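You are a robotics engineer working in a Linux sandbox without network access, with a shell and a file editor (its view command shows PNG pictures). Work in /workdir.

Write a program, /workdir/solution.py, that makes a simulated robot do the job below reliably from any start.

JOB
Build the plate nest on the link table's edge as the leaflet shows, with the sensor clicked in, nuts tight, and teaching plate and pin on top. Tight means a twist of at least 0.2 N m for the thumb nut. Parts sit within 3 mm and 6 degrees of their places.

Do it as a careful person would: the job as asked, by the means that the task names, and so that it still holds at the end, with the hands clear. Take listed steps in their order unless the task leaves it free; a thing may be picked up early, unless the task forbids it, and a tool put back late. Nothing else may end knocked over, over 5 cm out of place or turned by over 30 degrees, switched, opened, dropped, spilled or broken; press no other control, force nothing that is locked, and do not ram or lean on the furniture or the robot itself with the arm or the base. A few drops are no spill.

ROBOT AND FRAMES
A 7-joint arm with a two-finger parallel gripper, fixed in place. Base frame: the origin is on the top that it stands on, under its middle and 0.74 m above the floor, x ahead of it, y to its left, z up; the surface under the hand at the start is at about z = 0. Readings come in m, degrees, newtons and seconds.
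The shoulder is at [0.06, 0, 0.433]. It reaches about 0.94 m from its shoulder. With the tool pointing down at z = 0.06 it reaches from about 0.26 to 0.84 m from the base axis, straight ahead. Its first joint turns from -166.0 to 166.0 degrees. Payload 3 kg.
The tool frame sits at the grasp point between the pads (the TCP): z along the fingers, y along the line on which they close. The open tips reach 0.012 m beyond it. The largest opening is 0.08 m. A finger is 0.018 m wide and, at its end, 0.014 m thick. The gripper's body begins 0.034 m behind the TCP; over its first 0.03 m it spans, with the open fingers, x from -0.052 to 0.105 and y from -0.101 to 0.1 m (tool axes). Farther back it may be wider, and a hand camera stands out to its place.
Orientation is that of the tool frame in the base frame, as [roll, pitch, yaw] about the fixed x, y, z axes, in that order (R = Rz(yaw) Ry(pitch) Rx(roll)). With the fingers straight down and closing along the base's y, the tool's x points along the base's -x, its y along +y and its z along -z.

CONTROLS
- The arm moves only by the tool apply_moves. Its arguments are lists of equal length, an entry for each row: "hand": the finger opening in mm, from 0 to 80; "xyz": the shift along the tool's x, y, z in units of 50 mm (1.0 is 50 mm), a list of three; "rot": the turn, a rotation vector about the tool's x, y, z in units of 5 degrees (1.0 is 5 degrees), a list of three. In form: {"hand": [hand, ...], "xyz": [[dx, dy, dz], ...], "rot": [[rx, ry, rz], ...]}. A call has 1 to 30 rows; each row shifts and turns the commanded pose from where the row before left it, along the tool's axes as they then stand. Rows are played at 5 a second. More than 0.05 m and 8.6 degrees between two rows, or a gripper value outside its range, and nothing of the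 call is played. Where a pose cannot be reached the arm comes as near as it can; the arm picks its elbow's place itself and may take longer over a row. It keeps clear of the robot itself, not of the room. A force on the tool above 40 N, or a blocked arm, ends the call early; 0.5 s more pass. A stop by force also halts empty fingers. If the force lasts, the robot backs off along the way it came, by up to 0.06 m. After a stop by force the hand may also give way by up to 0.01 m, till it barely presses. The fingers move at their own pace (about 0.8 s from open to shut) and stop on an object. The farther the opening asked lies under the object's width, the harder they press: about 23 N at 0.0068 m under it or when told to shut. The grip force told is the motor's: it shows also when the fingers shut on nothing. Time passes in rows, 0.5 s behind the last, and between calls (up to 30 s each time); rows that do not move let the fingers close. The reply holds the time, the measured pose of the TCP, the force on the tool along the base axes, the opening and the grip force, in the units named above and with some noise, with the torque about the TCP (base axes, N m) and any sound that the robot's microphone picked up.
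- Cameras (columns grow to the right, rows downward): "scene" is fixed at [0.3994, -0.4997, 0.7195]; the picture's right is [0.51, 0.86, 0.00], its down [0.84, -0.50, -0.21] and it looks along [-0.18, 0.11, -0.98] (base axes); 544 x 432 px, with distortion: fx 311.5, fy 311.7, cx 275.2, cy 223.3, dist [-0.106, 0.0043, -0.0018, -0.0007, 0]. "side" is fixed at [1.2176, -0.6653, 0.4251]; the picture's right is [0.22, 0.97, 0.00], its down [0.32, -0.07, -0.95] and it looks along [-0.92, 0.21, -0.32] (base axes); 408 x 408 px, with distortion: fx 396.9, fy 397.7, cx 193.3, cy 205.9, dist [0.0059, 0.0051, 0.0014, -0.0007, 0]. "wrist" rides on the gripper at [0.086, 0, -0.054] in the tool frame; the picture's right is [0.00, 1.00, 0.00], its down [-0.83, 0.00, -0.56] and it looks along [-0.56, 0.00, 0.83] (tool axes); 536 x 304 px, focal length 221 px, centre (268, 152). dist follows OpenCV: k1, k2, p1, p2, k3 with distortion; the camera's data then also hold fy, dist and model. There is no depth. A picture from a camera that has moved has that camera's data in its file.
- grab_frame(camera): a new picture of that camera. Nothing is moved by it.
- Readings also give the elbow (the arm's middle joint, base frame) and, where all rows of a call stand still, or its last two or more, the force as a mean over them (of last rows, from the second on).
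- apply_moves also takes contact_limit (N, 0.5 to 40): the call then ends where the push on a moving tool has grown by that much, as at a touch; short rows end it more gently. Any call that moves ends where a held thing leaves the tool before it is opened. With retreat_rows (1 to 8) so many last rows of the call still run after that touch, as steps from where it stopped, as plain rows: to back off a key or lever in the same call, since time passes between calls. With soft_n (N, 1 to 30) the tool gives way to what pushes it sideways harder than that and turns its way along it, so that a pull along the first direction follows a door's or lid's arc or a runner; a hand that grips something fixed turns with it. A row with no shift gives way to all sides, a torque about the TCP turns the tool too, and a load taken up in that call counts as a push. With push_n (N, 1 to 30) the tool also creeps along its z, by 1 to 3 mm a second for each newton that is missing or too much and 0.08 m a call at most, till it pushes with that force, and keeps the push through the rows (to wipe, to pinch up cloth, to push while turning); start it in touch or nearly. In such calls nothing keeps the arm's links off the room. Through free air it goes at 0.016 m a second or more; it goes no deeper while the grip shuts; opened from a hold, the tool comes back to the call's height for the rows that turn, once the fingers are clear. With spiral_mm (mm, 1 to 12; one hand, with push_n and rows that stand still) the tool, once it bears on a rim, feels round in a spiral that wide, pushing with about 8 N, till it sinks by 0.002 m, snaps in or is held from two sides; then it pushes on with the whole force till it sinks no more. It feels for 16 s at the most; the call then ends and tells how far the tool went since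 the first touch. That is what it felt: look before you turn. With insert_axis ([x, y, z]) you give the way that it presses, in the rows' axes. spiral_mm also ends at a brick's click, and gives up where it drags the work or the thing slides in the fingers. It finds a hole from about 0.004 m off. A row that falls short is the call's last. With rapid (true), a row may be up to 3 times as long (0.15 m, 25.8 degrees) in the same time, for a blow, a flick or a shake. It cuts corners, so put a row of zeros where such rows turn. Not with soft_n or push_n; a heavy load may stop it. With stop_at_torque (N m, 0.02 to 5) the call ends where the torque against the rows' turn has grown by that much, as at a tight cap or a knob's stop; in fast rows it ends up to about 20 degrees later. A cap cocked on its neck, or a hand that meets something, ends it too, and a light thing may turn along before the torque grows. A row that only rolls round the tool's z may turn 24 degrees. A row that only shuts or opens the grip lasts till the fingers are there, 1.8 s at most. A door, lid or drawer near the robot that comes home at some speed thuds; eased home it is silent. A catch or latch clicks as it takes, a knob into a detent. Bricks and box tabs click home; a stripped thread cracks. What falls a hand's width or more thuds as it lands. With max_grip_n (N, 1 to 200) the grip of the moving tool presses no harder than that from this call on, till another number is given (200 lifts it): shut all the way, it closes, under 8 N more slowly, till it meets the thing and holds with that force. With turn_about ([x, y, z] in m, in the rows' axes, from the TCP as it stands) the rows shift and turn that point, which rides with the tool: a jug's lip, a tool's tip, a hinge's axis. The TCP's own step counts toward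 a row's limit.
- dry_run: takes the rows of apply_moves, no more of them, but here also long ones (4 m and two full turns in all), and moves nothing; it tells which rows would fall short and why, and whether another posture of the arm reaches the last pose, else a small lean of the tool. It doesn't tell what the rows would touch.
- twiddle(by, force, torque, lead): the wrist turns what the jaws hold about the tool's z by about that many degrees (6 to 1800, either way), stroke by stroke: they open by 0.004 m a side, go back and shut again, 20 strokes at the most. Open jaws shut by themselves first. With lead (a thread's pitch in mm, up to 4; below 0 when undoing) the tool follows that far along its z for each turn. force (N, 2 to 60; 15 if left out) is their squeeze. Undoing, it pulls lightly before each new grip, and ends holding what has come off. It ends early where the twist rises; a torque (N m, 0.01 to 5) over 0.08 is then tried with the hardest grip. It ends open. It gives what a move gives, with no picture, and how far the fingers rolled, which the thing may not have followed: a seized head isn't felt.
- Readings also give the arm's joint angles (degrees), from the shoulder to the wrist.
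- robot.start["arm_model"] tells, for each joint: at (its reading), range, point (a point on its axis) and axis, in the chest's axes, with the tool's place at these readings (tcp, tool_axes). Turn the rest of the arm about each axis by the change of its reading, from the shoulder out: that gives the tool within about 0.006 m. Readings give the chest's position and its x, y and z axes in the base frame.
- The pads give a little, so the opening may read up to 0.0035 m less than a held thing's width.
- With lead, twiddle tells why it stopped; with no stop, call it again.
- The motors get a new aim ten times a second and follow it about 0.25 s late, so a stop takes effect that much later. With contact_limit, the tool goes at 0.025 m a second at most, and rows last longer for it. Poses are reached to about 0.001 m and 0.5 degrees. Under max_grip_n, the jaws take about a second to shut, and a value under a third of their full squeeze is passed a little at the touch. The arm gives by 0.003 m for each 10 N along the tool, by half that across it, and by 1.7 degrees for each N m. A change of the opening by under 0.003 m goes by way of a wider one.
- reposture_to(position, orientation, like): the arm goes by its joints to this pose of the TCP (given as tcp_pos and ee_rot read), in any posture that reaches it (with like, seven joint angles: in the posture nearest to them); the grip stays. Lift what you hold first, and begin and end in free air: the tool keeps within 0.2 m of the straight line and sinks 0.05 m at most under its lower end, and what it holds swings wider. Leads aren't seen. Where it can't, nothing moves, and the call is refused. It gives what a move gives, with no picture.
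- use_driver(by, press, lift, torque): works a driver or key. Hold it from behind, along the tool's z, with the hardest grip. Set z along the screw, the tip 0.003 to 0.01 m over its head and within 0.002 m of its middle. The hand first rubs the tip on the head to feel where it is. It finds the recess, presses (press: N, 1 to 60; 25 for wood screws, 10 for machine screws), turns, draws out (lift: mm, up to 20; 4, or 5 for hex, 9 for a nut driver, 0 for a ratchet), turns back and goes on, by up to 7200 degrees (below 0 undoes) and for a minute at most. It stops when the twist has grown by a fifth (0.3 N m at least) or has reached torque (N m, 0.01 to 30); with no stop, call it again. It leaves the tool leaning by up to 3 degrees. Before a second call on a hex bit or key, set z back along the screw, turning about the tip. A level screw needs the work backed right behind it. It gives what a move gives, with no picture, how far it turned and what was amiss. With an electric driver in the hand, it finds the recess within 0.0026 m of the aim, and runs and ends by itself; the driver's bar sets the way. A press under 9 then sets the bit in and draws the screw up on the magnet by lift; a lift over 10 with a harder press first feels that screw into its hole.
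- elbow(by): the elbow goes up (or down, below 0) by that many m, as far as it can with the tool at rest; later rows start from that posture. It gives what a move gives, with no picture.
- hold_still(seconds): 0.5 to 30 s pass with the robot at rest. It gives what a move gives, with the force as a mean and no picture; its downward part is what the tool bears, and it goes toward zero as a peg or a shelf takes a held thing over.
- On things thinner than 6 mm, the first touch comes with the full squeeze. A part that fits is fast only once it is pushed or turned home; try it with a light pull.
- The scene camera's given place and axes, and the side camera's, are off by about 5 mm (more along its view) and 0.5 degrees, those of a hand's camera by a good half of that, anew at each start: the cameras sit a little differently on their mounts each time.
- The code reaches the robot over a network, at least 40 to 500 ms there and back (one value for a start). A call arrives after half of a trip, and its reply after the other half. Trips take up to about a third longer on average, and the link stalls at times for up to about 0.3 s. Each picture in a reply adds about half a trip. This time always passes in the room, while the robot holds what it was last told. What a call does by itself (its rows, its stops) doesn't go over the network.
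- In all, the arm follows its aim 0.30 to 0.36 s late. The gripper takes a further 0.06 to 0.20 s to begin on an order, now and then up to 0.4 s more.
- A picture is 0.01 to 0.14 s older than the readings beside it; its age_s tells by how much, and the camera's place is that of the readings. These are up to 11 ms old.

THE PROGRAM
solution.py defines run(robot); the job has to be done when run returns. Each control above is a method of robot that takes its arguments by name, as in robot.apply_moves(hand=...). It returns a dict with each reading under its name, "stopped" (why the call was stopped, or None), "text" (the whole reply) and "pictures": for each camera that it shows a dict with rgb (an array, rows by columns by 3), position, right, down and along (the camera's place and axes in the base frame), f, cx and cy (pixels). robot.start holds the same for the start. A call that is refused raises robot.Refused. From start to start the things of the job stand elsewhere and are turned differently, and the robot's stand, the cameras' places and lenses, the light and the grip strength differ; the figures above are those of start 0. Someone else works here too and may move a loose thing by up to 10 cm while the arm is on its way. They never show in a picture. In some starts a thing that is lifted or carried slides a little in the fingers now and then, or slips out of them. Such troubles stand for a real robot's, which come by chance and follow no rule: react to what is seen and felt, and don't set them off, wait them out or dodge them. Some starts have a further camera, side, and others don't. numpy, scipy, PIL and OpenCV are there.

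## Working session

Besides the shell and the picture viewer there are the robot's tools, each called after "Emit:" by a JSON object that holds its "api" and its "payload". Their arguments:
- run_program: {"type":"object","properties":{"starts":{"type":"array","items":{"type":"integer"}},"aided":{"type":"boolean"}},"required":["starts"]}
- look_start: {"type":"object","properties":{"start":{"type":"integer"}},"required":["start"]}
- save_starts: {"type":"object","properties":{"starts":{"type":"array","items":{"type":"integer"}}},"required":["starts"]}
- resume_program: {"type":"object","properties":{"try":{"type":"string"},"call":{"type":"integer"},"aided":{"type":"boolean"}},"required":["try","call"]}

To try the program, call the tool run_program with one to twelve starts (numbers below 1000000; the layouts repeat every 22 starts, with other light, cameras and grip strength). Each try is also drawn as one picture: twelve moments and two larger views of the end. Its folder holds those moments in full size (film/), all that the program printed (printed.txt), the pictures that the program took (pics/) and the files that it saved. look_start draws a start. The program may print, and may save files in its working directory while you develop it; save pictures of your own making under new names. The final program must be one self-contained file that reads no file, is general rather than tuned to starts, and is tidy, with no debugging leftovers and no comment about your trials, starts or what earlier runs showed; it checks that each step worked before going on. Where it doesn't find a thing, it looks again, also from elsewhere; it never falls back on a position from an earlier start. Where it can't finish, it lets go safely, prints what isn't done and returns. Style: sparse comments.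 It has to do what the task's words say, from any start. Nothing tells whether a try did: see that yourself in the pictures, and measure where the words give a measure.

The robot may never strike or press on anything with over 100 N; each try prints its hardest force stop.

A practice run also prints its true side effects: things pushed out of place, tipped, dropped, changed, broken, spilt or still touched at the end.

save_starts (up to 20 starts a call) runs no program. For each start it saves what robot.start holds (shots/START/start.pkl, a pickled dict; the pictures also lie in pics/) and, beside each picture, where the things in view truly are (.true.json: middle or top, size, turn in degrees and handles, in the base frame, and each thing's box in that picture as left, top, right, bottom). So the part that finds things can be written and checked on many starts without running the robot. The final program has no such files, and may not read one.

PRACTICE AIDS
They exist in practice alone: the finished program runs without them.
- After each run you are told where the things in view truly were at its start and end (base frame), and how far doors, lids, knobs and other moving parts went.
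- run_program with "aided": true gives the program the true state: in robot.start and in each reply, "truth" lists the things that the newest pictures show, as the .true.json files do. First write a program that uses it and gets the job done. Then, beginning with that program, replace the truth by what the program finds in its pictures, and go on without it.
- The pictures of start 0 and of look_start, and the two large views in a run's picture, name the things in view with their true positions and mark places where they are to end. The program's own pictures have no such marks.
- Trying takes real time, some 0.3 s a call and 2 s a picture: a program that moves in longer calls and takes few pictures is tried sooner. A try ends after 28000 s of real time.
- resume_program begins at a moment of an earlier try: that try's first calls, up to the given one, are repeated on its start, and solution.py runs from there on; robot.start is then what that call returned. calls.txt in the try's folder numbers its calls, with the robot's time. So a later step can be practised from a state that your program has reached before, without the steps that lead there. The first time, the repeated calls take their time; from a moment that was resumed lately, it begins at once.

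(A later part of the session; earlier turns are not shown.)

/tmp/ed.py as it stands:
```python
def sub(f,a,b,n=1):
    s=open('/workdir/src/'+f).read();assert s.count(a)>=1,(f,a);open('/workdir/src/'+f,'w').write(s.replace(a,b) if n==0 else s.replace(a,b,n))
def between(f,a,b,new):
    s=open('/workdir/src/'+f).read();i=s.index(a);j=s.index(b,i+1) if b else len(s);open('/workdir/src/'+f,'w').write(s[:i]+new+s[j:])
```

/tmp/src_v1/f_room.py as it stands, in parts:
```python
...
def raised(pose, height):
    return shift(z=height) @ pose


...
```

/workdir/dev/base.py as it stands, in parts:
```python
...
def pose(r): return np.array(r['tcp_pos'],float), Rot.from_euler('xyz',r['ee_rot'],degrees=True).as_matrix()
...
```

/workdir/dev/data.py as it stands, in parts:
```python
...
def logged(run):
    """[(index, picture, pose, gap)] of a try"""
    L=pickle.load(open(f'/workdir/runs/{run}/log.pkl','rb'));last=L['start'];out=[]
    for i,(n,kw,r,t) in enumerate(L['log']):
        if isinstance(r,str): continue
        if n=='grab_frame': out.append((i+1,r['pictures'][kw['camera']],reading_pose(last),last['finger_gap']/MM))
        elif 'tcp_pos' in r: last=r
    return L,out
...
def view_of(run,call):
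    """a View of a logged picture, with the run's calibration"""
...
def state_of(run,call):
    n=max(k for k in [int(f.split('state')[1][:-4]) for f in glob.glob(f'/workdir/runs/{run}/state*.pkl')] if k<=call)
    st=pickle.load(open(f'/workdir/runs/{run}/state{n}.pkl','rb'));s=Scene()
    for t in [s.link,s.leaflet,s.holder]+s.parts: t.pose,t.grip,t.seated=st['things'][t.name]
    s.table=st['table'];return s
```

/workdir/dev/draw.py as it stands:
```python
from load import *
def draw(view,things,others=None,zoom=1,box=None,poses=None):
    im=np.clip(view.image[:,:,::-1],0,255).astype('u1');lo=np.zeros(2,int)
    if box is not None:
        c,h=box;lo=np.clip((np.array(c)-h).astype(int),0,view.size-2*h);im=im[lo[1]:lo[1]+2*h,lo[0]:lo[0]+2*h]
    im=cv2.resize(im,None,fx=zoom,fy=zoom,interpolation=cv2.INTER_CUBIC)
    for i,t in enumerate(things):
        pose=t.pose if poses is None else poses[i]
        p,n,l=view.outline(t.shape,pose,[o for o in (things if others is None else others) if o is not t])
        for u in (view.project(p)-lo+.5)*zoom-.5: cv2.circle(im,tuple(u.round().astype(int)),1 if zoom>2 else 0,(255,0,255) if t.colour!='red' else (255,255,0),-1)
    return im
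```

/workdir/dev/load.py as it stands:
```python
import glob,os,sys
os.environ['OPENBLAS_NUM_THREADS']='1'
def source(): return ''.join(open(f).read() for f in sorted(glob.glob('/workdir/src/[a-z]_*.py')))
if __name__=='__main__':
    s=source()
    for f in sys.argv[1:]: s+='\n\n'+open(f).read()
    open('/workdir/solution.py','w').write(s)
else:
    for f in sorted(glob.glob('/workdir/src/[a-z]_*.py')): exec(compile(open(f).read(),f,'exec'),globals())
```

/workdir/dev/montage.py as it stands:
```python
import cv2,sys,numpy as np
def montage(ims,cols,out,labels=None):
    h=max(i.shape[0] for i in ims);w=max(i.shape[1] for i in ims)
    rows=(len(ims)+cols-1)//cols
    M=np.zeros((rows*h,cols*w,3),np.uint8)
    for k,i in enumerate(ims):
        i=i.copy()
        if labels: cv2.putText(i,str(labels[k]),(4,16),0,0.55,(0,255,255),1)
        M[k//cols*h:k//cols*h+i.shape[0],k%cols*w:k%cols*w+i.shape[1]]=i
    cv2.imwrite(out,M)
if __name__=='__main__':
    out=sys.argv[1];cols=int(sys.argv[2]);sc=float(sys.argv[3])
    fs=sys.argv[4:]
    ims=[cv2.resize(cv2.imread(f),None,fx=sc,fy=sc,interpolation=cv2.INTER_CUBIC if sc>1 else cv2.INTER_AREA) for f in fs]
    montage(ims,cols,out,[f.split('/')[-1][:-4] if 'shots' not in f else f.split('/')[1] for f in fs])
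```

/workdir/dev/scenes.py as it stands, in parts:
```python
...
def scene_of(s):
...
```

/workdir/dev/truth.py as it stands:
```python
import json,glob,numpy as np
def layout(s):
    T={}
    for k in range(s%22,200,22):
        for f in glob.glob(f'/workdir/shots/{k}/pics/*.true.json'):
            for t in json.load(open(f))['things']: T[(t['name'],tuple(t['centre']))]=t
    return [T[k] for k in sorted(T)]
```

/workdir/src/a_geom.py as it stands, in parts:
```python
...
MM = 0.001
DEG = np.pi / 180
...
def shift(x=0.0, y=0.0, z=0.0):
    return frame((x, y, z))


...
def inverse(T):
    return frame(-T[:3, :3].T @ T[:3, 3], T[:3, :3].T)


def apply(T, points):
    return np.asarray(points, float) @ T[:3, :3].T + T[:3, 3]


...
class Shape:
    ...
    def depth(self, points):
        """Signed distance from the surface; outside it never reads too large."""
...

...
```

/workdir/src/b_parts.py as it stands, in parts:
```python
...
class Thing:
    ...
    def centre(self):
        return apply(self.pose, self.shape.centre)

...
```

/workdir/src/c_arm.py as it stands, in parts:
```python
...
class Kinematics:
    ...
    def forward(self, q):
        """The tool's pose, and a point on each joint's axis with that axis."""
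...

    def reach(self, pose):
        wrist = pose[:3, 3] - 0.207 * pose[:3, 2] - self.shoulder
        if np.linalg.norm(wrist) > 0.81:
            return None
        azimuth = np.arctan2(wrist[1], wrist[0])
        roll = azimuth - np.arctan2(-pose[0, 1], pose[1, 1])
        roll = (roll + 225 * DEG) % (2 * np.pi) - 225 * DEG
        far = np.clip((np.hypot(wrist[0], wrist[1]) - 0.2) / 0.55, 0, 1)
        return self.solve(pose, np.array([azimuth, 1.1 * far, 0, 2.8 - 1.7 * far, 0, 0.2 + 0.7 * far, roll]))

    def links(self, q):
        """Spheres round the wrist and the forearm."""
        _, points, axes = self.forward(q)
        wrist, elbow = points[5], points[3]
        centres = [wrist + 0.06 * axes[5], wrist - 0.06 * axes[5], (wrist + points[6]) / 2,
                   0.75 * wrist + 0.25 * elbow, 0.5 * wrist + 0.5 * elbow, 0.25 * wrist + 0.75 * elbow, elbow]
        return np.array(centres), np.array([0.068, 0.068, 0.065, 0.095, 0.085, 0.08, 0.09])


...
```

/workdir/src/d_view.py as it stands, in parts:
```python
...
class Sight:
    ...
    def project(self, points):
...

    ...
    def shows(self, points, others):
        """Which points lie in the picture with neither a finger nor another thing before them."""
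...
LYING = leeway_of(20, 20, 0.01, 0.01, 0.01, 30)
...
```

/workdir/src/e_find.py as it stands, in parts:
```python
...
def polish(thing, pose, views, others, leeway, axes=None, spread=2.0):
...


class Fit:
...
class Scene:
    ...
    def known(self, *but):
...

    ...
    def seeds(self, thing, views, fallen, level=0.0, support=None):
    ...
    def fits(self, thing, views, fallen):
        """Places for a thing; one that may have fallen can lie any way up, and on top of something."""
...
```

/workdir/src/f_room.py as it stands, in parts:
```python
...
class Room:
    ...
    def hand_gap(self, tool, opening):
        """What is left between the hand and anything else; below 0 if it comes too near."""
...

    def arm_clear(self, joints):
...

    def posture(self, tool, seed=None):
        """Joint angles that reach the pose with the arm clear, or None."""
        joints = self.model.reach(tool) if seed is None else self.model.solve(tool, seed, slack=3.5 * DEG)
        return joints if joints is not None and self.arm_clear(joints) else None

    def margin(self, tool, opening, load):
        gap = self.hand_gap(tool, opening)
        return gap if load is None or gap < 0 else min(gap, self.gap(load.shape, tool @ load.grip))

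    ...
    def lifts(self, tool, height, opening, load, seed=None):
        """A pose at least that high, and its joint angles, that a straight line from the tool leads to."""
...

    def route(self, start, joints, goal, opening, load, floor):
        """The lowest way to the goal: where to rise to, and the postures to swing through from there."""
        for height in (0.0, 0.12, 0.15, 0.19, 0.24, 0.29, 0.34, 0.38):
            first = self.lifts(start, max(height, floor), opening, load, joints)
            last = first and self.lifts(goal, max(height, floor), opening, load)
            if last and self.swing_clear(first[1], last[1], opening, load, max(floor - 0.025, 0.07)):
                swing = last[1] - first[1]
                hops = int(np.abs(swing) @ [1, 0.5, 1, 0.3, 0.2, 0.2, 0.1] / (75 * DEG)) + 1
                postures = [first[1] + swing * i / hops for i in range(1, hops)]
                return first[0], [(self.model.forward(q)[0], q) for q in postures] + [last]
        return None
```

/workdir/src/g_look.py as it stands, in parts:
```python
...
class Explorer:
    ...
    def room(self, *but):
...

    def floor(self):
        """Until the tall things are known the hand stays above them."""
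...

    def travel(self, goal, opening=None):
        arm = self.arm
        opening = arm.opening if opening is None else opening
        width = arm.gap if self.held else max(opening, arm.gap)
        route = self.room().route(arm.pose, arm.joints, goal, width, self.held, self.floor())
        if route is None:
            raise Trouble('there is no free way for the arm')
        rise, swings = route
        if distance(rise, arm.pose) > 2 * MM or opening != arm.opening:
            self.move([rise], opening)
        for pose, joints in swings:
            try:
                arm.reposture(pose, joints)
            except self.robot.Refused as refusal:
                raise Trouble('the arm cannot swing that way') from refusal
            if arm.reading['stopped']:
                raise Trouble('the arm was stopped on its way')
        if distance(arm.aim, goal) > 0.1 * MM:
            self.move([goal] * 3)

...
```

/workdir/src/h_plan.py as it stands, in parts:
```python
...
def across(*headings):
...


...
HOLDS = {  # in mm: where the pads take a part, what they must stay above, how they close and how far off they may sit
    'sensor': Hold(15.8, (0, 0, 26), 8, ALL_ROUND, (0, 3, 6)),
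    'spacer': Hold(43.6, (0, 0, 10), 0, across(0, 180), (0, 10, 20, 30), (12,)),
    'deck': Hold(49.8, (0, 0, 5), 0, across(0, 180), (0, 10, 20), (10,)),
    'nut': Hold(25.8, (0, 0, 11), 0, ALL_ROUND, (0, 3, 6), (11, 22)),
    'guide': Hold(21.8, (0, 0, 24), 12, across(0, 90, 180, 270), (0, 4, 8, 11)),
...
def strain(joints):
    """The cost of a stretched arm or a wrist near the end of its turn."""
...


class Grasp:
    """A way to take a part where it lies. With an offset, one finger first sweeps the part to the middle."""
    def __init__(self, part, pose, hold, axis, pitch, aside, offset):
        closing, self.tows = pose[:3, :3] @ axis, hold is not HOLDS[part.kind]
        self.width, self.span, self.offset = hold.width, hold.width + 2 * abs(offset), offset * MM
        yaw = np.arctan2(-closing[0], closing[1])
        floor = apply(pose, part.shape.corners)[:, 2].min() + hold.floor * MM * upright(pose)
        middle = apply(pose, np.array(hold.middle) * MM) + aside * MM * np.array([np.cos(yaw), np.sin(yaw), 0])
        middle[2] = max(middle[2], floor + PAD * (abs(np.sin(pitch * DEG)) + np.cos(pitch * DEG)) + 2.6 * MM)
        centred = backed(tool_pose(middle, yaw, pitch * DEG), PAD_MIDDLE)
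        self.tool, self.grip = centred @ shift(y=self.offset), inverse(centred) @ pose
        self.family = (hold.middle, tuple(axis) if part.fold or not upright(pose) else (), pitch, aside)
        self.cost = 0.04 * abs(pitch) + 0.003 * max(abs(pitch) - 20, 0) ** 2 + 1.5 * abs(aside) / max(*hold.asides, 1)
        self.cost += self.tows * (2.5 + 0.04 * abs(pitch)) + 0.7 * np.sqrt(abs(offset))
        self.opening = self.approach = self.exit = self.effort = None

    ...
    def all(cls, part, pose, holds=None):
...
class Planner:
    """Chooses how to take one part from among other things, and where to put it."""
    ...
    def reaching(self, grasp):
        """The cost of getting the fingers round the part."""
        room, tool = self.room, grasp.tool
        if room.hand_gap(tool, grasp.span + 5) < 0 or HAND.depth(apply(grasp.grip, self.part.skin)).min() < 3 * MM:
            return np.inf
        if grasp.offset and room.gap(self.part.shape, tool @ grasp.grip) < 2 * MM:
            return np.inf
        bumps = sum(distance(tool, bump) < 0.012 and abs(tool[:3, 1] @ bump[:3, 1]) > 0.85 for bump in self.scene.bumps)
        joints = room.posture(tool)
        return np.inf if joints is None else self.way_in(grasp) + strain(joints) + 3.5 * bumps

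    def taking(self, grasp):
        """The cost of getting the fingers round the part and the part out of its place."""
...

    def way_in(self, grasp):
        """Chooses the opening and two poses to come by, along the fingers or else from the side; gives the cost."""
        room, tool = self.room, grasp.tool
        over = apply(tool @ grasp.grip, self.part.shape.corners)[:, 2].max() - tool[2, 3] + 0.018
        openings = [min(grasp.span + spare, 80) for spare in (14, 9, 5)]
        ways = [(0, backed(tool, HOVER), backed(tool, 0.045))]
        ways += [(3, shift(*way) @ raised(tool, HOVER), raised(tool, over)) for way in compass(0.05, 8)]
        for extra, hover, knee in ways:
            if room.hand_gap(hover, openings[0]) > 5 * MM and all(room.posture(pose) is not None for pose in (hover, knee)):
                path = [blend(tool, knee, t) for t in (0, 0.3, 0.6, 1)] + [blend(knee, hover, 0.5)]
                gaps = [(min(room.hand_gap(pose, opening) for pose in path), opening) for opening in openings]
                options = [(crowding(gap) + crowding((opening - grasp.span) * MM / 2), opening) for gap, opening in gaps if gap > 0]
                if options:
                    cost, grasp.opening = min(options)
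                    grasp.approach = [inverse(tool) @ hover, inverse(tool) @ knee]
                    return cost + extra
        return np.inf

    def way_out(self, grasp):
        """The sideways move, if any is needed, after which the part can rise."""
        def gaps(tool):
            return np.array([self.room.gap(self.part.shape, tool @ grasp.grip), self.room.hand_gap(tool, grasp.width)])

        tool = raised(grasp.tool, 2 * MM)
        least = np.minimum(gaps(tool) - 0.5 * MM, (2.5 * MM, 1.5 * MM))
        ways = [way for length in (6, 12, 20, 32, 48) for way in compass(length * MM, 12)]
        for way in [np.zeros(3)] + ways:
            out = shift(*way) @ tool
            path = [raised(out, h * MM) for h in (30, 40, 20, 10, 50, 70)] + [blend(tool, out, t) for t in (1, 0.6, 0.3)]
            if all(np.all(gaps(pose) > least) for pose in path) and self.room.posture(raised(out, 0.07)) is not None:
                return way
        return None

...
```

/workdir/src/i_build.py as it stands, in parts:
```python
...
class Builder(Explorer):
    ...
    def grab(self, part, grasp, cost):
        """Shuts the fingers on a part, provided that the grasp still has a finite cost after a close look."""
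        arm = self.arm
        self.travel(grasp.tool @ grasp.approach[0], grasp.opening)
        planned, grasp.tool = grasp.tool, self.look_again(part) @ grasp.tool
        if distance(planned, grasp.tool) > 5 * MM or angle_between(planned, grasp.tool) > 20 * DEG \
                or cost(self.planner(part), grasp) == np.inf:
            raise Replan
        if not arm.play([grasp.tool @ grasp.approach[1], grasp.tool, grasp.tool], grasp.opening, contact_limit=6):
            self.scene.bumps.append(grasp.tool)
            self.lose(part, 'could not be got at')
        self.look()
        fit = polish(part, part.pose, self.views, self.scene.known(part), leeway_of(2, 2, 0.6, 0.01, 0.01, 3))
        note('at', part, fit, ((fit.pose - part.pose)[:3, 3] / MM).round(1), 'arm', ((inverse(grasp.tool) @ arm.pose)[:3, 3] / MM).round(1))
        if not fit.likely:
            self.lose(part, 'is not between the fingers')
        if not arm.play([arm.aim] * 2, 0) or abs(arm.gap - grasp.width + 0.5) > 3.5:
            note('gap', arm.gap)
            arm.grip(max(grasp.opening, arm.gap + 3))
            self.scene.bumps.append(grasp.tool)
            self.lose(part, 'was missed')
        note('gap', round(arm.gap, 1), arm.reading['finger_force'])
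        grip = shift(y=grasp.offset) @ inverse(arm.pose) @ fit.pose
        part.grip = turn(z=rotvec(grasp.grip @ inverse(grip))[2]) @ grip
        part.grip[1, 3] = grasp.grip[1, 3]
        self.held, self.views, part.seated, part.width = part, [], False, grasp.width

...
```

```bash
cd /workdir; cat > dev/t13.py <<'E'
from scenes import *
import collections
run='018_start33'
sc=state_of(run,112);K=Kinematics(logged(run)[0]['start']);p=sc.parts[3]
P=Planner(sc,K,p);R=P.room;H=HOLDS['nut'];out=[]
def gaps(q):
    c,r=K.links(q)
    return min((round(float((t.bulk.depth(apply(inverse(t.pose),c))-r).min()/MM)),t.name,int((t.bulk.depth(apply(inverse(t.pose),c))-r).argmin())) for t in R.things)
def solve(pose,seed,w3):
    q=seed.copy();weight=np.array([1,1,w3,1,1,1,1])
    for step in range(80):
        tool,points,axes=K.forward(q)
        error=np.r_[pose[:3,3]-tool[:3,3],0.3*cv2.Rodrigues(pose[:3,:3]@tool[:3,:3].T)[0][:,0]]
        if np.linalg.norm(error)<4e-4: return q
        J=np.r_[np.cross(axes,tool[:3,3]-points).T,.3*axes.T]*weight
        ch=weight*(J.T@np.linalg.solve(J@J.T+1e-4*np.eye(6),error))
        q=np.clip(q+ch*min(1,.5/np.abs(ch).max()),K.low,K.high)
for h,pitch,off in [(h,pi,o) for h in range(0,360,15) for pi in (-10,-5,0,5,10) for o in (0,11,22,-11,-22)]:
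    g=Grasp(p,p.pose,H,across(h)[0],pitch,0,off)
    gap=R.hand_gap(g.tool,g.span+5)
    if gap>0:
        print(round(gap/MM,1),round(np.degrees(np.arctan2(g.tool[1,0],g.tool[0,0]))),pitch,off)
        for q5 in (0,-60,-110,-150,60,110,150):
            az=np.arctan2(g.tool[1,3],g.tool[0,3]-.06);roll=az-np.arctan2(-g.tool[0,1],g.tool[1,1])-q5*DEG;roll=(roll+225*DEG)%(2*np.pi)-225*DEG
            q=solve(g.tool,np.array([az,.65,0,2.7,q5*DEG,.3 if q5 else -.3,roll]),1)
            if q is not None: print('    ',q5,np.degrees(q).round(),gaps(q))
E
python3 dev/t13.py | head -70
```

```text
1.7 75 -10 22
     -110 [ -75.   39.    8.  150. -148.   20. -176.] (-51, 'leaflet', 0)
     -150 [ -63.   39.    1.  149. -154.   17. -163.] (-39, 'leaflet', 0)
     110 [-14.  46. -21. 148. 160.  15. -84.] (17, 'stand', 2)
     150 [-14.  46. -21. 148. 160.  15. -84.] (17, 'stand', 2)
2.4 75 -5 0
     -60 [-157.   70.   42.  160. -137.   58.  115.] (-61, 'leaflet', 1)
     -110 [ -84.   41.    9.  150. -151.   17. -181.] (-55, 'leaflet', 0)
     -150 [ -72.   40.    3.  148. -159.   13. -165.] (-66, 'leaflet', 0)
     110 [-32.  43. -14. 148. 159.  13. -97.] (11, 'leaflet', 2)
     150 [-33.  43. -13. 148. 160.  13. -98.] (10, 'leaflet', 2)
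6.3 75 -5 11
     -60 [-157.   72.   43.  160. -136.   60.  115.] (-69, 'leaflet', 1)
     -110 [ -81.   41.    9.  149. -149.   16. -180.] (-64, 'leaflet', 0)
     -150 [ -69.   40.    2.  147. -158.   12. -164.] (-55, 'leaflet', 0)
     110 [-30.  43. -13. 147. 158.  12. -93.] (12, 'stand', 2)
     150 [-32.  43. -13. 147. 160.  12. -97.] (10, 'leaflet', 2)
5.8 75 -5 22
     -60 [-156.   74.   44.  159. -135.   62.  115.] (-63, 'leaflet', 1)
     -110 [ -79.   41.    8.  148. -147.   15. -180.] (-66, 'leaflet', 0)
     -150 [ -67.   41.    2.  146. -157.   11. -163.] (-44, 'leaflet', 0)
     110 [-29.  43. -13. 146. 157.  11. -90.] (13, 'stand', 2)
     150 [-32.  43. -12. 145. 160.  10. -96.] (10, 'leaflet', 2)
4.1 75 0 0
     -110 [ -87.   42.    8.  147. -148.   11. -186.] (-43, 'leaflet', 0)
     -150 [ -76.   42.    4.  145. -160.    8. -168.] (-68, 'leaflet', 0)
     110 [-40.  42.  -9. 147. 148.  11. -90.] (2, 'leaflet', 2)
     150 [ -50.   42.   -4.  145.  160.    8. -108.] (-11, 'leaflet', 2)
3.4 75 0 11
     -110 [ -84.   42.    8.  146. -147.   10. -185.] (-54, 'leaflet', 0)
     -150 [ -73.   42.    3.  144. -160.    7. -165.] (-62, 'leaflet', 0)
     110 [-38.  42.  -8. 146. 147.  10. -87.] (4, 'leaflet', 2)
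     150 [ -49.   42.   -3.  144.  160.    7. -107.] (-11, 'leaflet', 2)
2.9 75 0 22
     -110 [ -81.   42.    8.  145. -145.    9. -185.] (-64, 'leaflet', 0)
     -150 [ -70.   42.    3.  143. -160.    6. -163.] (-50, 'leaflet', 0)
     110 [-37.  42.  -8. 145. 145.   9. -83.] (6, 'leaflet', 2)
     150 [ -48.   42.   -3.  143.  160.    6. -105.] (-4, 'leaflet', 2)
7.2 90 -10 22
     -60 [-145.   65.   41.  160. -142.   54.  115.] (-46, 'leaflet', 1)
     -110 [ -78.   40.   10.  151. -153.   22. -186.] (-50, 'leaflet', 0)
     -150 [ -66.   39.    4.  150. -159.   19. -174.] (-43, 'leaflet', 0)
     110 [-13.  45. -22. 150. 160.  19. -98.] (11, 'stand', 2)
     150 [-13.  45. -22. 150. 160.  19. -98.] (11, 'stand', 2)
10.7 90 -5 22
     -60 [-139.   60.   40.  157. -134.   46.  115.] (-46, 'leaflet', 1)
     -110 [ -80.   41.    9.  149. -151.   16. -192.] (-64, 'leaflet', 0)
     -150 [ -68.   40.    3.  147. -160.   13. -175.] (-45, 'leaflet', 0)
     110 [ -29.   43.  -13.  147.  158.   13. -106.] (10, 'stand', 2)
     150 [ -31.   42.  -12.  147.  160.   13. -110.] (11, 'stand', 2)
8.1 90 0 22
     -110 [ -81.   42.    8.  146. -146.   10. -198.] (-66, 'leaflet', 0)
     -150 [ -70.   42.    3.  144. -160.    6. -177.] (-48, 'leaflet', 0)
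     110 [-36.  42.  -8. 146. 146.  10. -98.] (12, 'leaflet', 2)
     150 [ -47.   42.   -3.  144.  160.    6. -119.] (-4, 'leaflet', 2)
0.4 -105 0 0
     -110 [ -87.   42.    8.  147. -148.   11.   -6.] (-43, 'leaflet', 0)
     -150 [ -76.   42.    4.  145. -160.    8.   12.] (-68, 'leaflet', 0)
     110 [-40.  42.  -9. 147. 148.  11.  90.] (2, 'leaflet', 2)
     150 [-50.  42.  -4. 145. 160.   8.  72.] (-11, 'leaflet', 2)
5.5 -105 0 11
     -110 [ -89.   42.    9.  148. -150.   12.   -7.] (-46, 'leaflet', 3)
     -150 [ -79.   42.    5.  146. -160.    9.    9.] (-54, 'leaflet', 0)
     110 [-41.  42.  -9. 148. 150.  12.  87.] (1, 'leaflet', 2)
     150 [-51.  42.  -5. 146. 160.   9.  70.] (-12, 'leaflet', 2)
3.7 -105 0 22
     -110 [ -92.   42.    9.  149. -151.   13.   -9.] (-54, 'leaflet', 3)
     -150 [ -83.   42.    5.  148. -160.   10.    6.] (-41, 'leaflet', 0)
     110 [-43.  42.  -9. 149. 151.  13.  84.] (-1, 'leaflet', 2)
     150 [-52.  42.  -5. 148. 160.  10.  69.] (-12, 'leaflet', 2)
```

```bash
cd /workdir; cat > /tmp/e2.py <<'E'
exec(open('/tmp/ed.py').read())
between('c_arm.py',"    def reach(","    def links(",'''    def reach(self, pose, flip=0):
        """Near the base the wrist can also be turned over, to either side."""
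        wrist = pose[:3, 3] - 0.207 * pose[:3, 2] - self.shoulder
        if np.linalg.norm(wrist) > (0.42 if flip else 0.81):
            return None
        azimuth = np.arctan2(wrist[1], wrist[0])
        roll = azimuth - np.arctan2(-pose[0, 1], pose[1, 1]) - 2.1 * flip
        roll = (roll + 225 * DEG) % (2 * np.pi) - 225 * DEG
        far = np.clip((np.hypot(wrist[0], wrist[1]) - 0.2) / 0.55, 0, 1)
        if flip:
            return self.solve(pose, np.array([azimuth + 0.45 * flip, 0.7, -0.26 * flip, 2.6, 2.5 * flip, 0.3, roll]))
        return self.solve(pose, np.array([azimuth, 1.1 * far, 0, 2.8 - 1.7 * far, 0, 0.2 + 0.7 * far, roll]))

''')
between('f_room.py',"    def posture(","    def margin(",'''    def posture(self, tool, seed=None, flip=0):
        """Joint angles that reach the pose with the arm clear, or None."""
        joints = self.model.reach(tool, flip) if seed is None else self.model.solve(tool, seed, slack=3.5 * DEG)
        return joints if joints is not None and self.arm_clear(joints) else None

''')
sub('f_room.py','def route(self, start, joints, goal, opening, load, floor):','def route(self, start, joints, goal, opening, load, floor, like=None):')
sub('f_room.py','self.lifts(goal, max(height, floor), opening, load)','self.lifts(goal, max(height, floor), opening, load, like)')
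sub('g_look.py','def travel(self, goal, opening=None):','def travel(self, goal, opening=None, like=None):')
sub('g_look.py','goal, width, self.held, self.floor())','goal, width, self.held, self.floor(), like)')
sub('h_plan.py','''        joints = room.posture(tool)
        return np.inf if joints is None else self.way_in(grasp) + strain(joints) + 3.5 * bumps
''','''        for flip in (0, 1, -1):
            joints = room.posture(tool, flip=flip)
            if joints is not None:
                grasp.like = joints if flip else None
                return self.way_in(grasp) + strain(joints) + 3.5 * bumps + 2.5 * abs(flip)
        return np.inf
''')
sub('h_plan.py','all(room.posture(pose) is not None for pose in (hover, knee))','all(room.posture(pose, grasp.like) is not None for pose in (hover, knee))')
sub('h_plan.py','self.room.posture(raised(out, 0.07)) is not None','self.room.posture(raised(out, 0.07), grasp.like) is not None')
sub('h_plan.py','self.opening = self.approach = self.exit = self.effort = None','self.opening = self.approach = self.exit = self.like = self.effort = None')
sub('i_build.py','self.travel(grasp.tool @ grasp.approach[0], grasp.opening)','self.travel(grasp.tool @ grasp.approach[0], grasp.opening, grasp.like)')
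E
python3 /tmp/e2.py; cat > dev/t13.py <<'E'
from scenes import *
import collections
run='018_start33'
sc=state_of(run,112);K=Kinematics(logged(run)[0]['start']);p=sc.parts[3]
for sc,p in ((sc,p),(lambda s:(s,s.parts[4]))(scene_of(11)[0])):
  P=Planner(sc,K,p);R=P.room;t0=time.time()
  for g in Grasp.all(p,p.pose):
    if R.hand_gap(g.tool,g.span+5)>0:
        r=P.reaching(g);c=P.taking(g)
        if r<np.inf or g.like is not None: print(round(np.degrees(np.arctan2(g.tool[1,0],g.tool[0,0]))),g.family[2:],g.offset,round(R.hand_gap(g.tool,g.span+5)/MM,1),round(r,1),round(c+g.cost,1),g.exit,None if g.like is None else np.degrees(g.like).round())
  print(time.time()-t0)
E
python3 dev/t13.py
```

```text
75 (0, 0) 0.0 4.1 6.6 6.6 [0. 0. 0.] [-29.  43. -14. 150. 140.  15. -75.]
-105 (0, 0) 0.0 0.4 inf inf None [-29.  43. -14. 150. 140.  15. 105.]
75 (-5, 0) 0.0 2.4 4.4 4.6 [0. 0. 0.] [-28.  44. -16. 149. 155.  15. -90.]
75 (0, -3) 0.0 1.5 8.1 8.8 [0. 0. 0.] [-29.  43. -14. 149. 140.  15. -75.]
75 (0, 3) 0.0 6.6 3.2 3.9 [0. 0. 0.] [-28.  43. -14. 150. 141.  16. -75.]
-105 (0, -3) 0.0 0.4 inf inf None [-28.  43. -14. 150. 141.  16. 105.]
-105 (0, 3) 0.0 0.4 inf inf None [-29.  43. -14. 149. 140.  15. 105.]
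75 (-5, -3) 0.0 5.3 3.3 4.3 [0. 0. 0.] [-28.  44. -16. 149. 155.  15. -90.]
75 (0, -6) 0.0 1.3 inf inf None [-30.  43. -14. 149. 139.  15. -75.]
75 (0, 6) 0.0 3.9 3.7 5.2 [0. 0. 0.] [-27.  43. -14. 150. 141.  16. -75.]
-105 (0, -6) 0.0 0.4 inf inf None [-27.  43. -14. 150. 141.  16. 105.]
-105 (0, 6) 0.0 1.1 inf inf None [-30.  43. -14. 149. 139.  15. 105.]
75 (-5, -6) 0.0 5.3 3.3 5.0 [0. 0. 0.] [-29.  44. -16. 148. 155.  14. -90.]
75 (5, 6) 0.0 2.5 5.6 inf None None
75 (0, 0) 0.011 3.4 6.8 9.1 [0. 0. 0.] [-27.  43. -14. 149. 138.  15. -72.]
-105 (0, 0) 0.011 5.5 inf inf None [-30.  43. -14. 150. 142.  16. 101.]
75 (-5, 0) 0.011 6.3 3.1 5.7 [0. 0. 0.] [-26.  44. -16. 148. 154.  14. -86.]
75 (0, 0) 0.022 2.9 7.3 10.6 [0. 0. 0.] [-25.  43. -14. 148. 136.  14. -68.]
90 (0, 0) 0.022 8.1 7.2 10.6 [0.00519615 0.003      0.        ] [-24.  43. -14. 148. 137.  14. -83.]
-105 (0, 0) 0.022 3.7 inf inf None [-32.  43. -14. 151. 143.  17.  98.]
75 (-5, 0) 0.022 5.8 3.5 7.0 [0. 0. 0.] [-24.  44. -15. 147. 152.  13. -83.]
90 (-5, 0) 0.022 10.7 3.2 6.7 [0. 0. 0.] [-24.  43. -15. 148. 154.  15. -99.]
6.2133893966674805
80 (0, 0) 0.0 1.7 4.9 4.9 [0. 0. 0.] [-29.  43. -14. 150. 140.  15. -80.]
80 (-5, 0) 0.0 1.7 4.9 5.1 [0. 0. 0.] [-28.  43. -16. 149. 155.  15. -95.]
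80 (5, 0) 0.0 0.6 7.1 8.2 [0.048 0.    0.   ] None
-55 (10, 0) 0.0 1.0 inf inf None [-32.  41. -16. 153. 160.  24.  31.]
65 (0, -3) 0.0 0.1 9.6 10.3 [0. 0. 0.] [-29.  43. -14. 149. 140.  15. -65.]
80 (0, -3) 0.0 1.7 7.9 8.6 [0. 0. 0.] [-29.  43. -14. 149. 139.  15. -80.]
80 (0, 3) 0.0 1.7 4.9 5.6 [0. 0. 0.] [-28.  43. -14. 150. 141.  16. -80.]
-115 (0, 3) 0.0 0.1 inf inf None [-29.  43. -14. 149. 140.  15. 115.]
80 (-5, -3) 0.0 1.7 4.9 5.8 [0. 0. 0.] [-28.  43. -16. 149. 155.  15. -95.]
80 (-5, 3) 0.0 1.7 4.9 5.8 [0. 0. 0.] [-27.  43. -16. 149. 156.  15. -95.]
80 (5, 3) 0.0 1.7 5.9 inf None None
65 (0, -6) 0.0 1.3 inf inf None [-30.  43. -14. 149. 139.  15. -66.]
80 (0, -6) 0.0 1.7 7.9 9.4 [0. 0. 0.] [-30.  43. -14. 149. 139.  15. -80.]
80 (0, 6) 0.0 2.3 4.9 6.4 [0. 0. 0.] [-27.  43. -14. 150. 141.  16. -80.]
-115 (0, 6) 0.0 1.6 inf inf None [-30.  43. -14. 149. 139.  15. 114.]
80 (-5, -6) 0.0 1.7 4.9 6.6 [0. 0. 0.] [-29.  43. -16. 148. 155.  15. -95.]
80 (-5, 6) 0.0 1.7 4.9 6.6 [0. 0. 0.] [-27.  43. -16. 150. 156.  16. -95.]
80 (5, 6) 0.0 1.7 6.0 inf None None
65 (0, 0) 0.011 0.2 9.5 11.8 [0. 0. 0.] [-27.  43. -14. 149. 138.  15. -62.]
80 (0, 0) 0.011 8.2 3.0 5.3 [0. 0. 0.] [-27.  43. -14. 149. 138.  15. -77.]
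80 (-5, 0) 0.011 11.1 2.9 5.4 [0. 0. 0.] [-26.  44. -16. 148. 154.  14. -92.]
80 (5, 0) 0.011 0.6 6.8 10.0 [0.032 0.    0.   ] None
-100 (0, 0) 0.022 0.8 inf inf None [-33.  43. -14. 151. 143.  16.  93.]
80 (0, 0) 0.022 8.2 3.2 6.5 [0. 0. 0.] [-25.  43. -14. 148. 137.  14. -73.]
95 (0, 0) 0.022 1.2 8.8 12.2 [0.003      0.00519615 0.        ] [-24.  43. -14. 149. 138.  15. -88.]
65 (-5, 0) 0.022 0.5 6.4 9.9 [0. 0. 0.] [-24.  44. -15. 146. 150.  12. -71.]
80 (-5, 0) 0.022 11.1 3.2 6.6 [0. 0. 0.] [-24.  44. -15. 147. 153.  13. -88.]
80 (5, 0) 0.022 0.6 7.1 11.0 [0.02 0.   0.  ] None
95 (-5, 0) 0.022 1.2 8.6 12.1 [0. 0. 0.] [ -24.   43.  -15.  148.  154.   15. -104.]
8.750515460968018
```

```bash
cd /workdir; cat > dev/t16.py <<'E'
from data import *
from draw import draw
from montage import montage
run='018_start26';sc=state_of(run,56);pin=sc.parts[-1];L,P=logged(run)
V=[view_of(run,i) for i,*_ in P if i<=56];I=[i for i,*_ in P if i<=56]
pin.pose=shift(.135,-.531,0);ims=[];lab=[]
for i,v in zip(I,V):
    sh=v.shows(apply(pin.pose,pin.spots),sc.known(pin)).mean()
    if sh>.1:
        f=polish(pin,pin.pose,[v],sc.known(pin),LYING);print(i,round(sh,2),round(np.linalg.norm(v.eye-pin.centre),2),Fit(pin,pin.pose,[v],sc.known(pin)),f)
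        ims.append(draw(v,[pin],sc.known(),4,(v.project(pin.centre[None])[0],40)));lab.append(i)
montage(ims,5,'view/m.png',lab)
pin.pose=None
for n in (24,29,34,39):
    W=[v for i,v in zip(I,V) if i<=n]
    print(n,[(s[:2]/MM).round().tolist() for s in sc.seeds(pin,W,False)])
    print([f for f in sorted(sc.fits(pin,W,False),key=lambda f:-f.score)[:4]])
E
python3 dev/t16.py
```

```text
2 1.0 0.47 e0.18 c0.74 px48 at [ 135. -531.    0.] up1.00 e0.39 c0.85 px49 at [ 136.8 -534.2    0. ] up1.00
4 1.0 0.68 e0.14 c0.57 px30 at [ 135. -531.    0.] up1.00 e0.18 c0.59 px30 at [ 137.  -531.8   -0. ] up1.00
6 1.0 0.55 e0.17 c0.86 px50 at [ 135. -531.    0.] up1.00 e0.32 c0.90 px49 at [ 139.3 -529.4    0. ] up1.00
9 0.88 0.4 e0.17 c0.87 px29 at [ 135. -531.    0.] up1.00 e0.22 c0.89 px32 at [ 134.1 -532.    -0. ] up1.00
11 0.24 0.24 e0.17 c0.84 px41 at [ 135. -531.    0.] up1.00 e0.23 c0.79 px41 at [ 134.3 -530.7    0. ] up1.00
15 0.63 0.22 e0.12 c0.58 px74 at [ 135. -531.    0.] up1.00 e0.11 c0.64 px77 at [ 134.  -531.1   -0. ] up1.00
17 0.24 0.27 e0.03 c0.65 px30 at [ 135. -531.    0.] up1.00 e0.13 c0.61 px29 at [ 135.7 -530.1   -0. ] up1.00
29 1.0 0.19 e0.05 c0.53 px98 at [ 135. -531.    0.] up1.00 e0.29 c0.55 px98 at [ 136.5 -531.2    0. ] up1.00
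42 0.92 0.5 e0.29 c0.81 px67 at [ 135. -531.    0.] up1.00 e0.37 c0.84 px70 at [ 138.  -530.1    0. ] up1.00
51 0.18 0.28 e0.12 c0.64 px33 at [ 135. -531.    0.] up1.00 e0.16 c0.60 px33 at [ 134.3 -530.4    0. ] up1.00
24 [[299.0, -368.0], [146.0, -524.0], [107.0, -536.0], [134.0, -530.0], [278.0, -443.0], [182.0, -377.0], [-94.0, -1106.0], [-133.0, -326.0], [284.0, -470.0], [281.0, -518.0], [143.0, -368.0], [302.0, -302.0], [-160.0, -74.0], [275.0, -434.0], [188.0, -350.0], [-7.0, -281.0], [317.0, -359.0]]
[e0.26 c0.69 px172 at [ 132.4 -530.9    0. ] up1.00, e0.18 c0.76 px202 at [ 306.6 -370.6   -0. ] up1.00, e0.18 c0.61 px89 at [-129.8 -339.3   -0. ] up1.00, e0.12 c0.70 px127 at [ 138.6 -529.5    0. ] up1.00]
29 [[299.0, -368.0], [134.0, -530.0], [278.0, -443.0], [146.0, -527.0], [104.0, -536.0], [188.0, -380.0], [-94.0, -1106.0], [-133.0, -326.0], [284.0, -470.0], [281.0, -518.0], [302.0, -302.0], [143.0, -365.0], [-160.0, -74.0], [275.0, -434.0], [317.0, -359.0], [-7.0, -281.0], [434.0, -518.0]]
[e0.18 c0.61 px89 at [-129.8 -339.3   -0. ] up1.00, e0.07 c0.82 px166 at [ 308.3 -369.3    0. ] up1.00, e0.12 c0.62 px248 at [ 134.1 -530.8    0. ] up1.00, e0.04 c0.80 px141 at [ 144.1 -524.3   -0. ] up1.00]
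34 [[299.0, -368.0], [134.0, -530.0], [278.0, -443.0], [146.0, -527.0], [104.0, -536.0], [188.0, -380.0], [-94.0, -1106.0], [-133.0, -326.0], [284.0, -470.0], [281.0, -518.0], [-160.0, -74.0], [-7.0, -281.0], [302.0, -302.0], [143.0, -365.0], [-148.0, -470.0], [275.0, -434.0], [-151.0, -521.0]]
[e0.07 c0.82 px166 at [ 308.3 -369.3    0. ] up1.00, e0.12 c0.62 px248 at [ 134.1 -530.8    0. ] up1.00, e0.07 c0.78 px187 at [-145.5 -480.8   -0. ] up1.00, e0.04 c0.80 px141 at [ 144.1 -524.3   -0. ] up1.00]
39 [[299.0, -368.0], [134.0, -530.0], [278.0, -443.0], [146.0, -527.0], [104.0, -536.0], [188.0, -380.0], [-94.0, -1106.0], [-133.0, -326.0], [284.0, -470.0], [281.0, -518.0], [-160.0, -74.0], [-7.0, -281.0], [302.0, -302.0], [-148.0, -470.0], [152.0, -371.0], [275.0, -434.0], [-151.0, -521.0]]
[e0.07 c0.82 px166 at [ 308.3 -369.3    0. ] up1.00, e0.12 c0.62 px248 at [ 134.1 -530.8    0. ] up1.00, e0.07 c0.78 px187 at [-145.5 -480.8   -0. ] up1.00, e0.04 c0.80 px141 at [ 144.1 -524.3   -0. ] up1.00]
```

View /workdir/view/m.png

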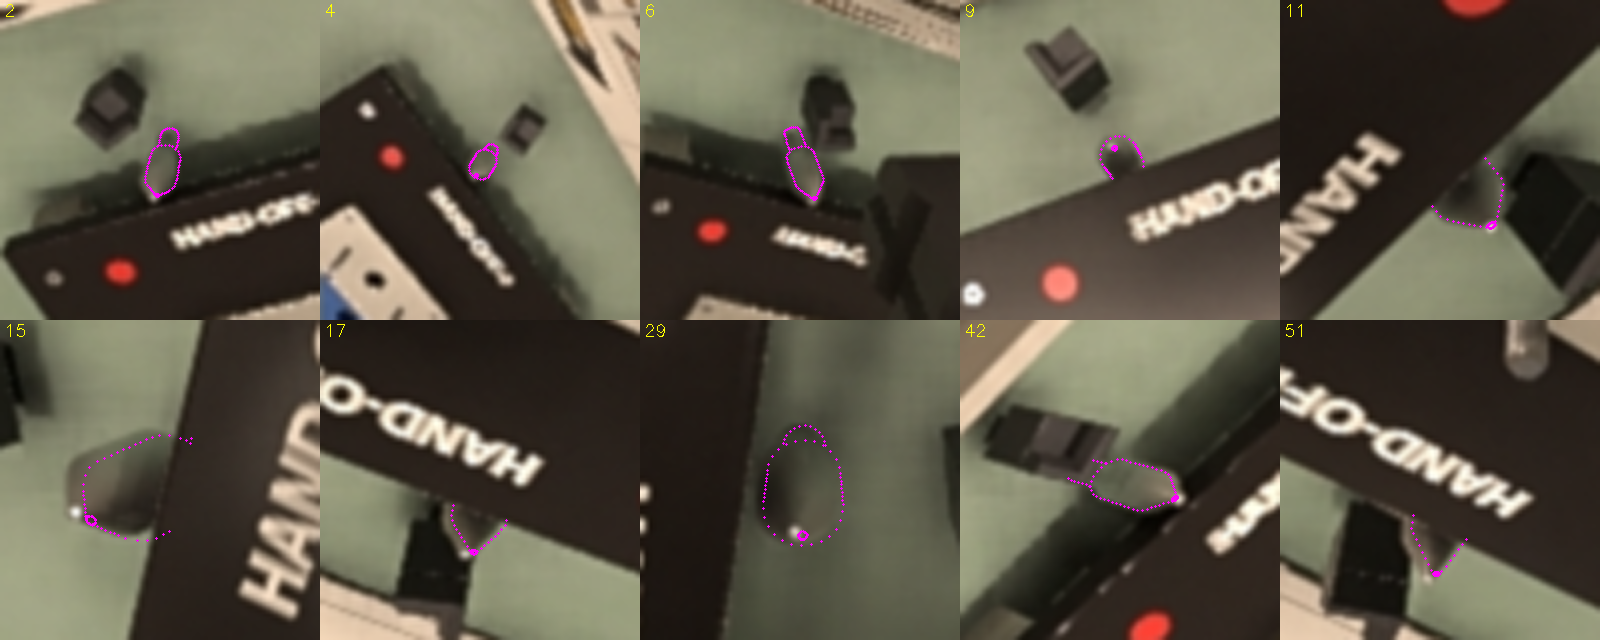

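```bash
cd /workdir; for f in runs/01[78]_*/notes.txt; do echo -n "$f "; grep mount $f | sed -E 's/ c[0-9.]+ px[0-9]+ at \[[^]]*\] up[0-9.]+//g'; done; cat > dev/t17.py <<'E'
from data import *
from draw import draw
from montage import montage
run='018_start26';sc=state_of(run,56);L,P=logged(run);ims=[]
for i in (11,13,15,17):
    v=view_of(run,i);ims.append(draw(v,[sc.link],sc.known(),1))
    ims[-1]=cv2.resize(ims[-1],None,fx=1.5,fy=1.5,interpolation=cv2.INTER_NEAREST)
montage(ims,2,'view/m.png')
E
python3 dev/t17.py
```

```text
runs/017_start0/notes.txt [15] mount [1.68 0.51 2.24] [-0.03  0.08  0.04] [e0.67, e0.64, e0.54, e0.54]
[197] STOP apply_moves stopped in row 3: the torque grew by the amount asked; the commanded pose is now the measured one
[200] STOP apply_moves stopped in row 2: the torque grew by the amount asked; the commanded pose is now the measured one
[203] STOP apply_moves stopped in row 2: the torque grew by the amount asked; the commanded pose is now the measured one
[271] STOP apply_moves stopped in row 3: the torque grew by the amount asked; the commanded pose is now the measured one
[274] STOP apply_moves stopped in row 5: the torque grew by the amount asked; the commanded pose is now the measured one
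[277] STOP apply_moves stopped in row 2: the torque grew by the amount asked; the commanded pose is now the measured one
runs/017_start19/notes.txt [15] mount [-0.41  1.45  0.4 ] [-0.41  0.05  0.03] [e0.58, e0.59, e0.55, e0.64]
[147] STOP apply_moves stopped in row 3: the torque grew by the amount asked; the commanded pose is now the measured one
[150] STOP apply_moves stopped in row 3: the torque grew by the amount asked; the commanded pose is now the measured one
[219] STOP apply_moves stopped in row 4: the torque grew by the amount asked; the commanded pose is now the measured one
[222] STOP apply_moves stopped in row 4: the torque grew by the amount asked; the commanded pose is now the measured one
runs/017_start3/notes.txt [36] mount [-0.83  1.12  1.46] [-0.31  0.03  0.03] [e0.66, e0.63, e0.69, e0.55]
[182] STOP apply_moves stopped in row 4: the torque grew by the amount asked; the commanded pose is now the measured one
[185] STOP apply_moves stopped in row 2: the torque grew by the amount asked; the commanded pose is now the measured one
[254] STOP apply_moves stopped in row 4: the torque grew by the amount asked; the commanded pose is now the measured one
[257] STOP apply_moves stopped in row 3: the torque grew by the amount asked; the commanded pose is now the measured one
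runs/017_start9/notes.txt [18] mount [-0.42 -0.02  3.97] [-0.46 -0.08 -0.04] [e0.72, e0.55, e0.58, e0.64]
runs/018_start22/notes.txt [16] mount [ 1.72 -1.78 -0.81] [-0.27 -0.08 -0.08] [e0.62, e0.61, e0.55, e0.53]
runs/018_start23/notes.txt [16] mount [ 0.12 -3.14  1.12] [ 0.22 -0.26 -0.18] [e0.18, e0.30, e0.66, e0.41]
[145] STOP apply_moves stopped in row 4: the torque grew by the amount asked; the commanded pose is now the measured one
[148] STOP apply_moves stopped in row 3: the torque grew by the amount asked; the commanded pose is now the measured one
[219] STOP apply_moves stopped in row 4: the torque grew by the amount asked; the commanded pose is now the measured one
[222] STOP apply_moves stopped in row 2: the torque grew by the amount asked; the commanded pose is now the measured one
runs/018_start24/notes.txt [24] mount [-2.01 -2.35  2.25] [ 0.03 -0.11 -0.04] [e0.68, e0.58, e0.52, e0.63]
[136] STOP apply_moves stopped in row 3: the torque grew by the amount asked; the commanded pose is now the measured one
[139] STOP apply_moves stopped in row 2: the torque grew by the amount asked; the commanded pose is now the measured one
[142] STOP apply_moves stopped in row 2: the torque grew by the amount asked; the commanded pose is now the measured one
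[211] STOP apply_moves stopped in row 4: the torque grew by the amount asked; the commanded pose is now the measured one
[214] STOP apply_moves stopped in row 3: the torque grew by the amount asked; the commanded pose is now the measured one
runs/018_start26/notes.txt [17] mount [2.05 1.14 1.03] [0.03 0.21 0.11] [e0.15, e0.25, e0.35, e0.21]
runs/018_start27/notes.txt [17] mount [-1.59  1.82  1.09] [-0.1  -0.01  0.04] [e0.73, e0.59, e0.58, e0.66]
[132] STOP apply_moves stopped in row 4: the torque grew by the amount asked; the commanded pose is now the measured one
[135] STOP apply_moves stopped in row 2: the torque grew by the amount asked; the commanded pose is now the measured one
[138] STOP apply_moves stopped in row 2: the torque grew by the amount asked; the commanded pose is now the measured one
[204] STOP apply_moves stopped in row 4: the torque grew by the amount asked; the commanded pose is now the measured one
runs/018_start28/notes.txt [16] mount [-2.32  2.65 -3.07] [-0.34  0.09  0.1 ] [e0.61, e0.62, e0.57, e0.64]
[129] STOP apply_moves stopped in row 4: the torque grew by the amount asked; the commanded pose is now the measured one
[132] STOP apply_moves stopped in row 2: the torque grew by the amount asked; the commanded pose is now the measured one
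[135] STOP apply_moves stopped in row 2: the torque grew by the amount asked; the commanded pose is now the measured one
[201] STOP apply_moves stopped in row 3: the torque grew by the amount asked; the commanded pose is now the measured one
[204] STOP apply_moves stopped in row 3: the torque grew by the amount asked; the commanded pose is now the measured one
runs/018_start29/notes.txt [15] mount [ 0.81 -1.37 -3.64] [-0.6  -0.18 -0.14] [e0.65, e0.59, e0.57, e0.64]
runs/018_start31/notes.txt [17] mount [-1.28 -0.48  1.46] [-0.22  0.19  0.16] [e0.68, e0.53, e0.60, e0.66]
[140] STOP apply_moves stopped in row 6: the torque grew by the amount asked; the commanded pose is now the measured one
[143] STOP apply_moves stopped in row 7: the torque grew by the amount asked; the commanded pose is now the measured one
[210] STOP apply_moves stopped in row 3: the torque grew by the amount asked; the commanded pose is now the measured one
[213] STOP apply_moves stopped in row 3: the torque grew by the amount asked; the commanded pose is now the measured one
[216] STOP apply_moves stopped in row 3: the torque grew by the amount asked; the commanded pose is now the measured one
runs/018_start33/notes.txt [16] mount [-2.76 -1.7  -1.75] [-0.32  0.07  0.06] [e0.65, e0.61, e0.58, e0.65]
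runs/018_start36/notes.txt runs/018_start40/notes.txt [16] mount [-0.82  0.4   4.34] [-0.05  0.03  0.03] [e0.67, e0.46, e0.50, e0.65]
[135] STOP apply_moves stopped in row 27: the torque grew by the amount asked; the commanded pose is now the measured one
[142] STOP apply_moves stopped in row 2: the torque grew by the amount asked; the commanded pose is now the measured one
[145] STOP apply_moves stopped in row 2: the torque grew by the amount asked; the commanded pose is now the measured one
[212] STOP apply_moves stopped in row 6: the torque grew by the amount asked; the commanded pose is now the measured one
[215] STOP apply_moves stopped in row 4: the torque grew by the amount asked; the commanded pose is now the measured one
runs/018_start42/notes.txt [16] mount [-1.95 -0.49 -2.69] [-0.34  0.21  0.17] [e0.63, e0.65, e0.76, e0.55]
```

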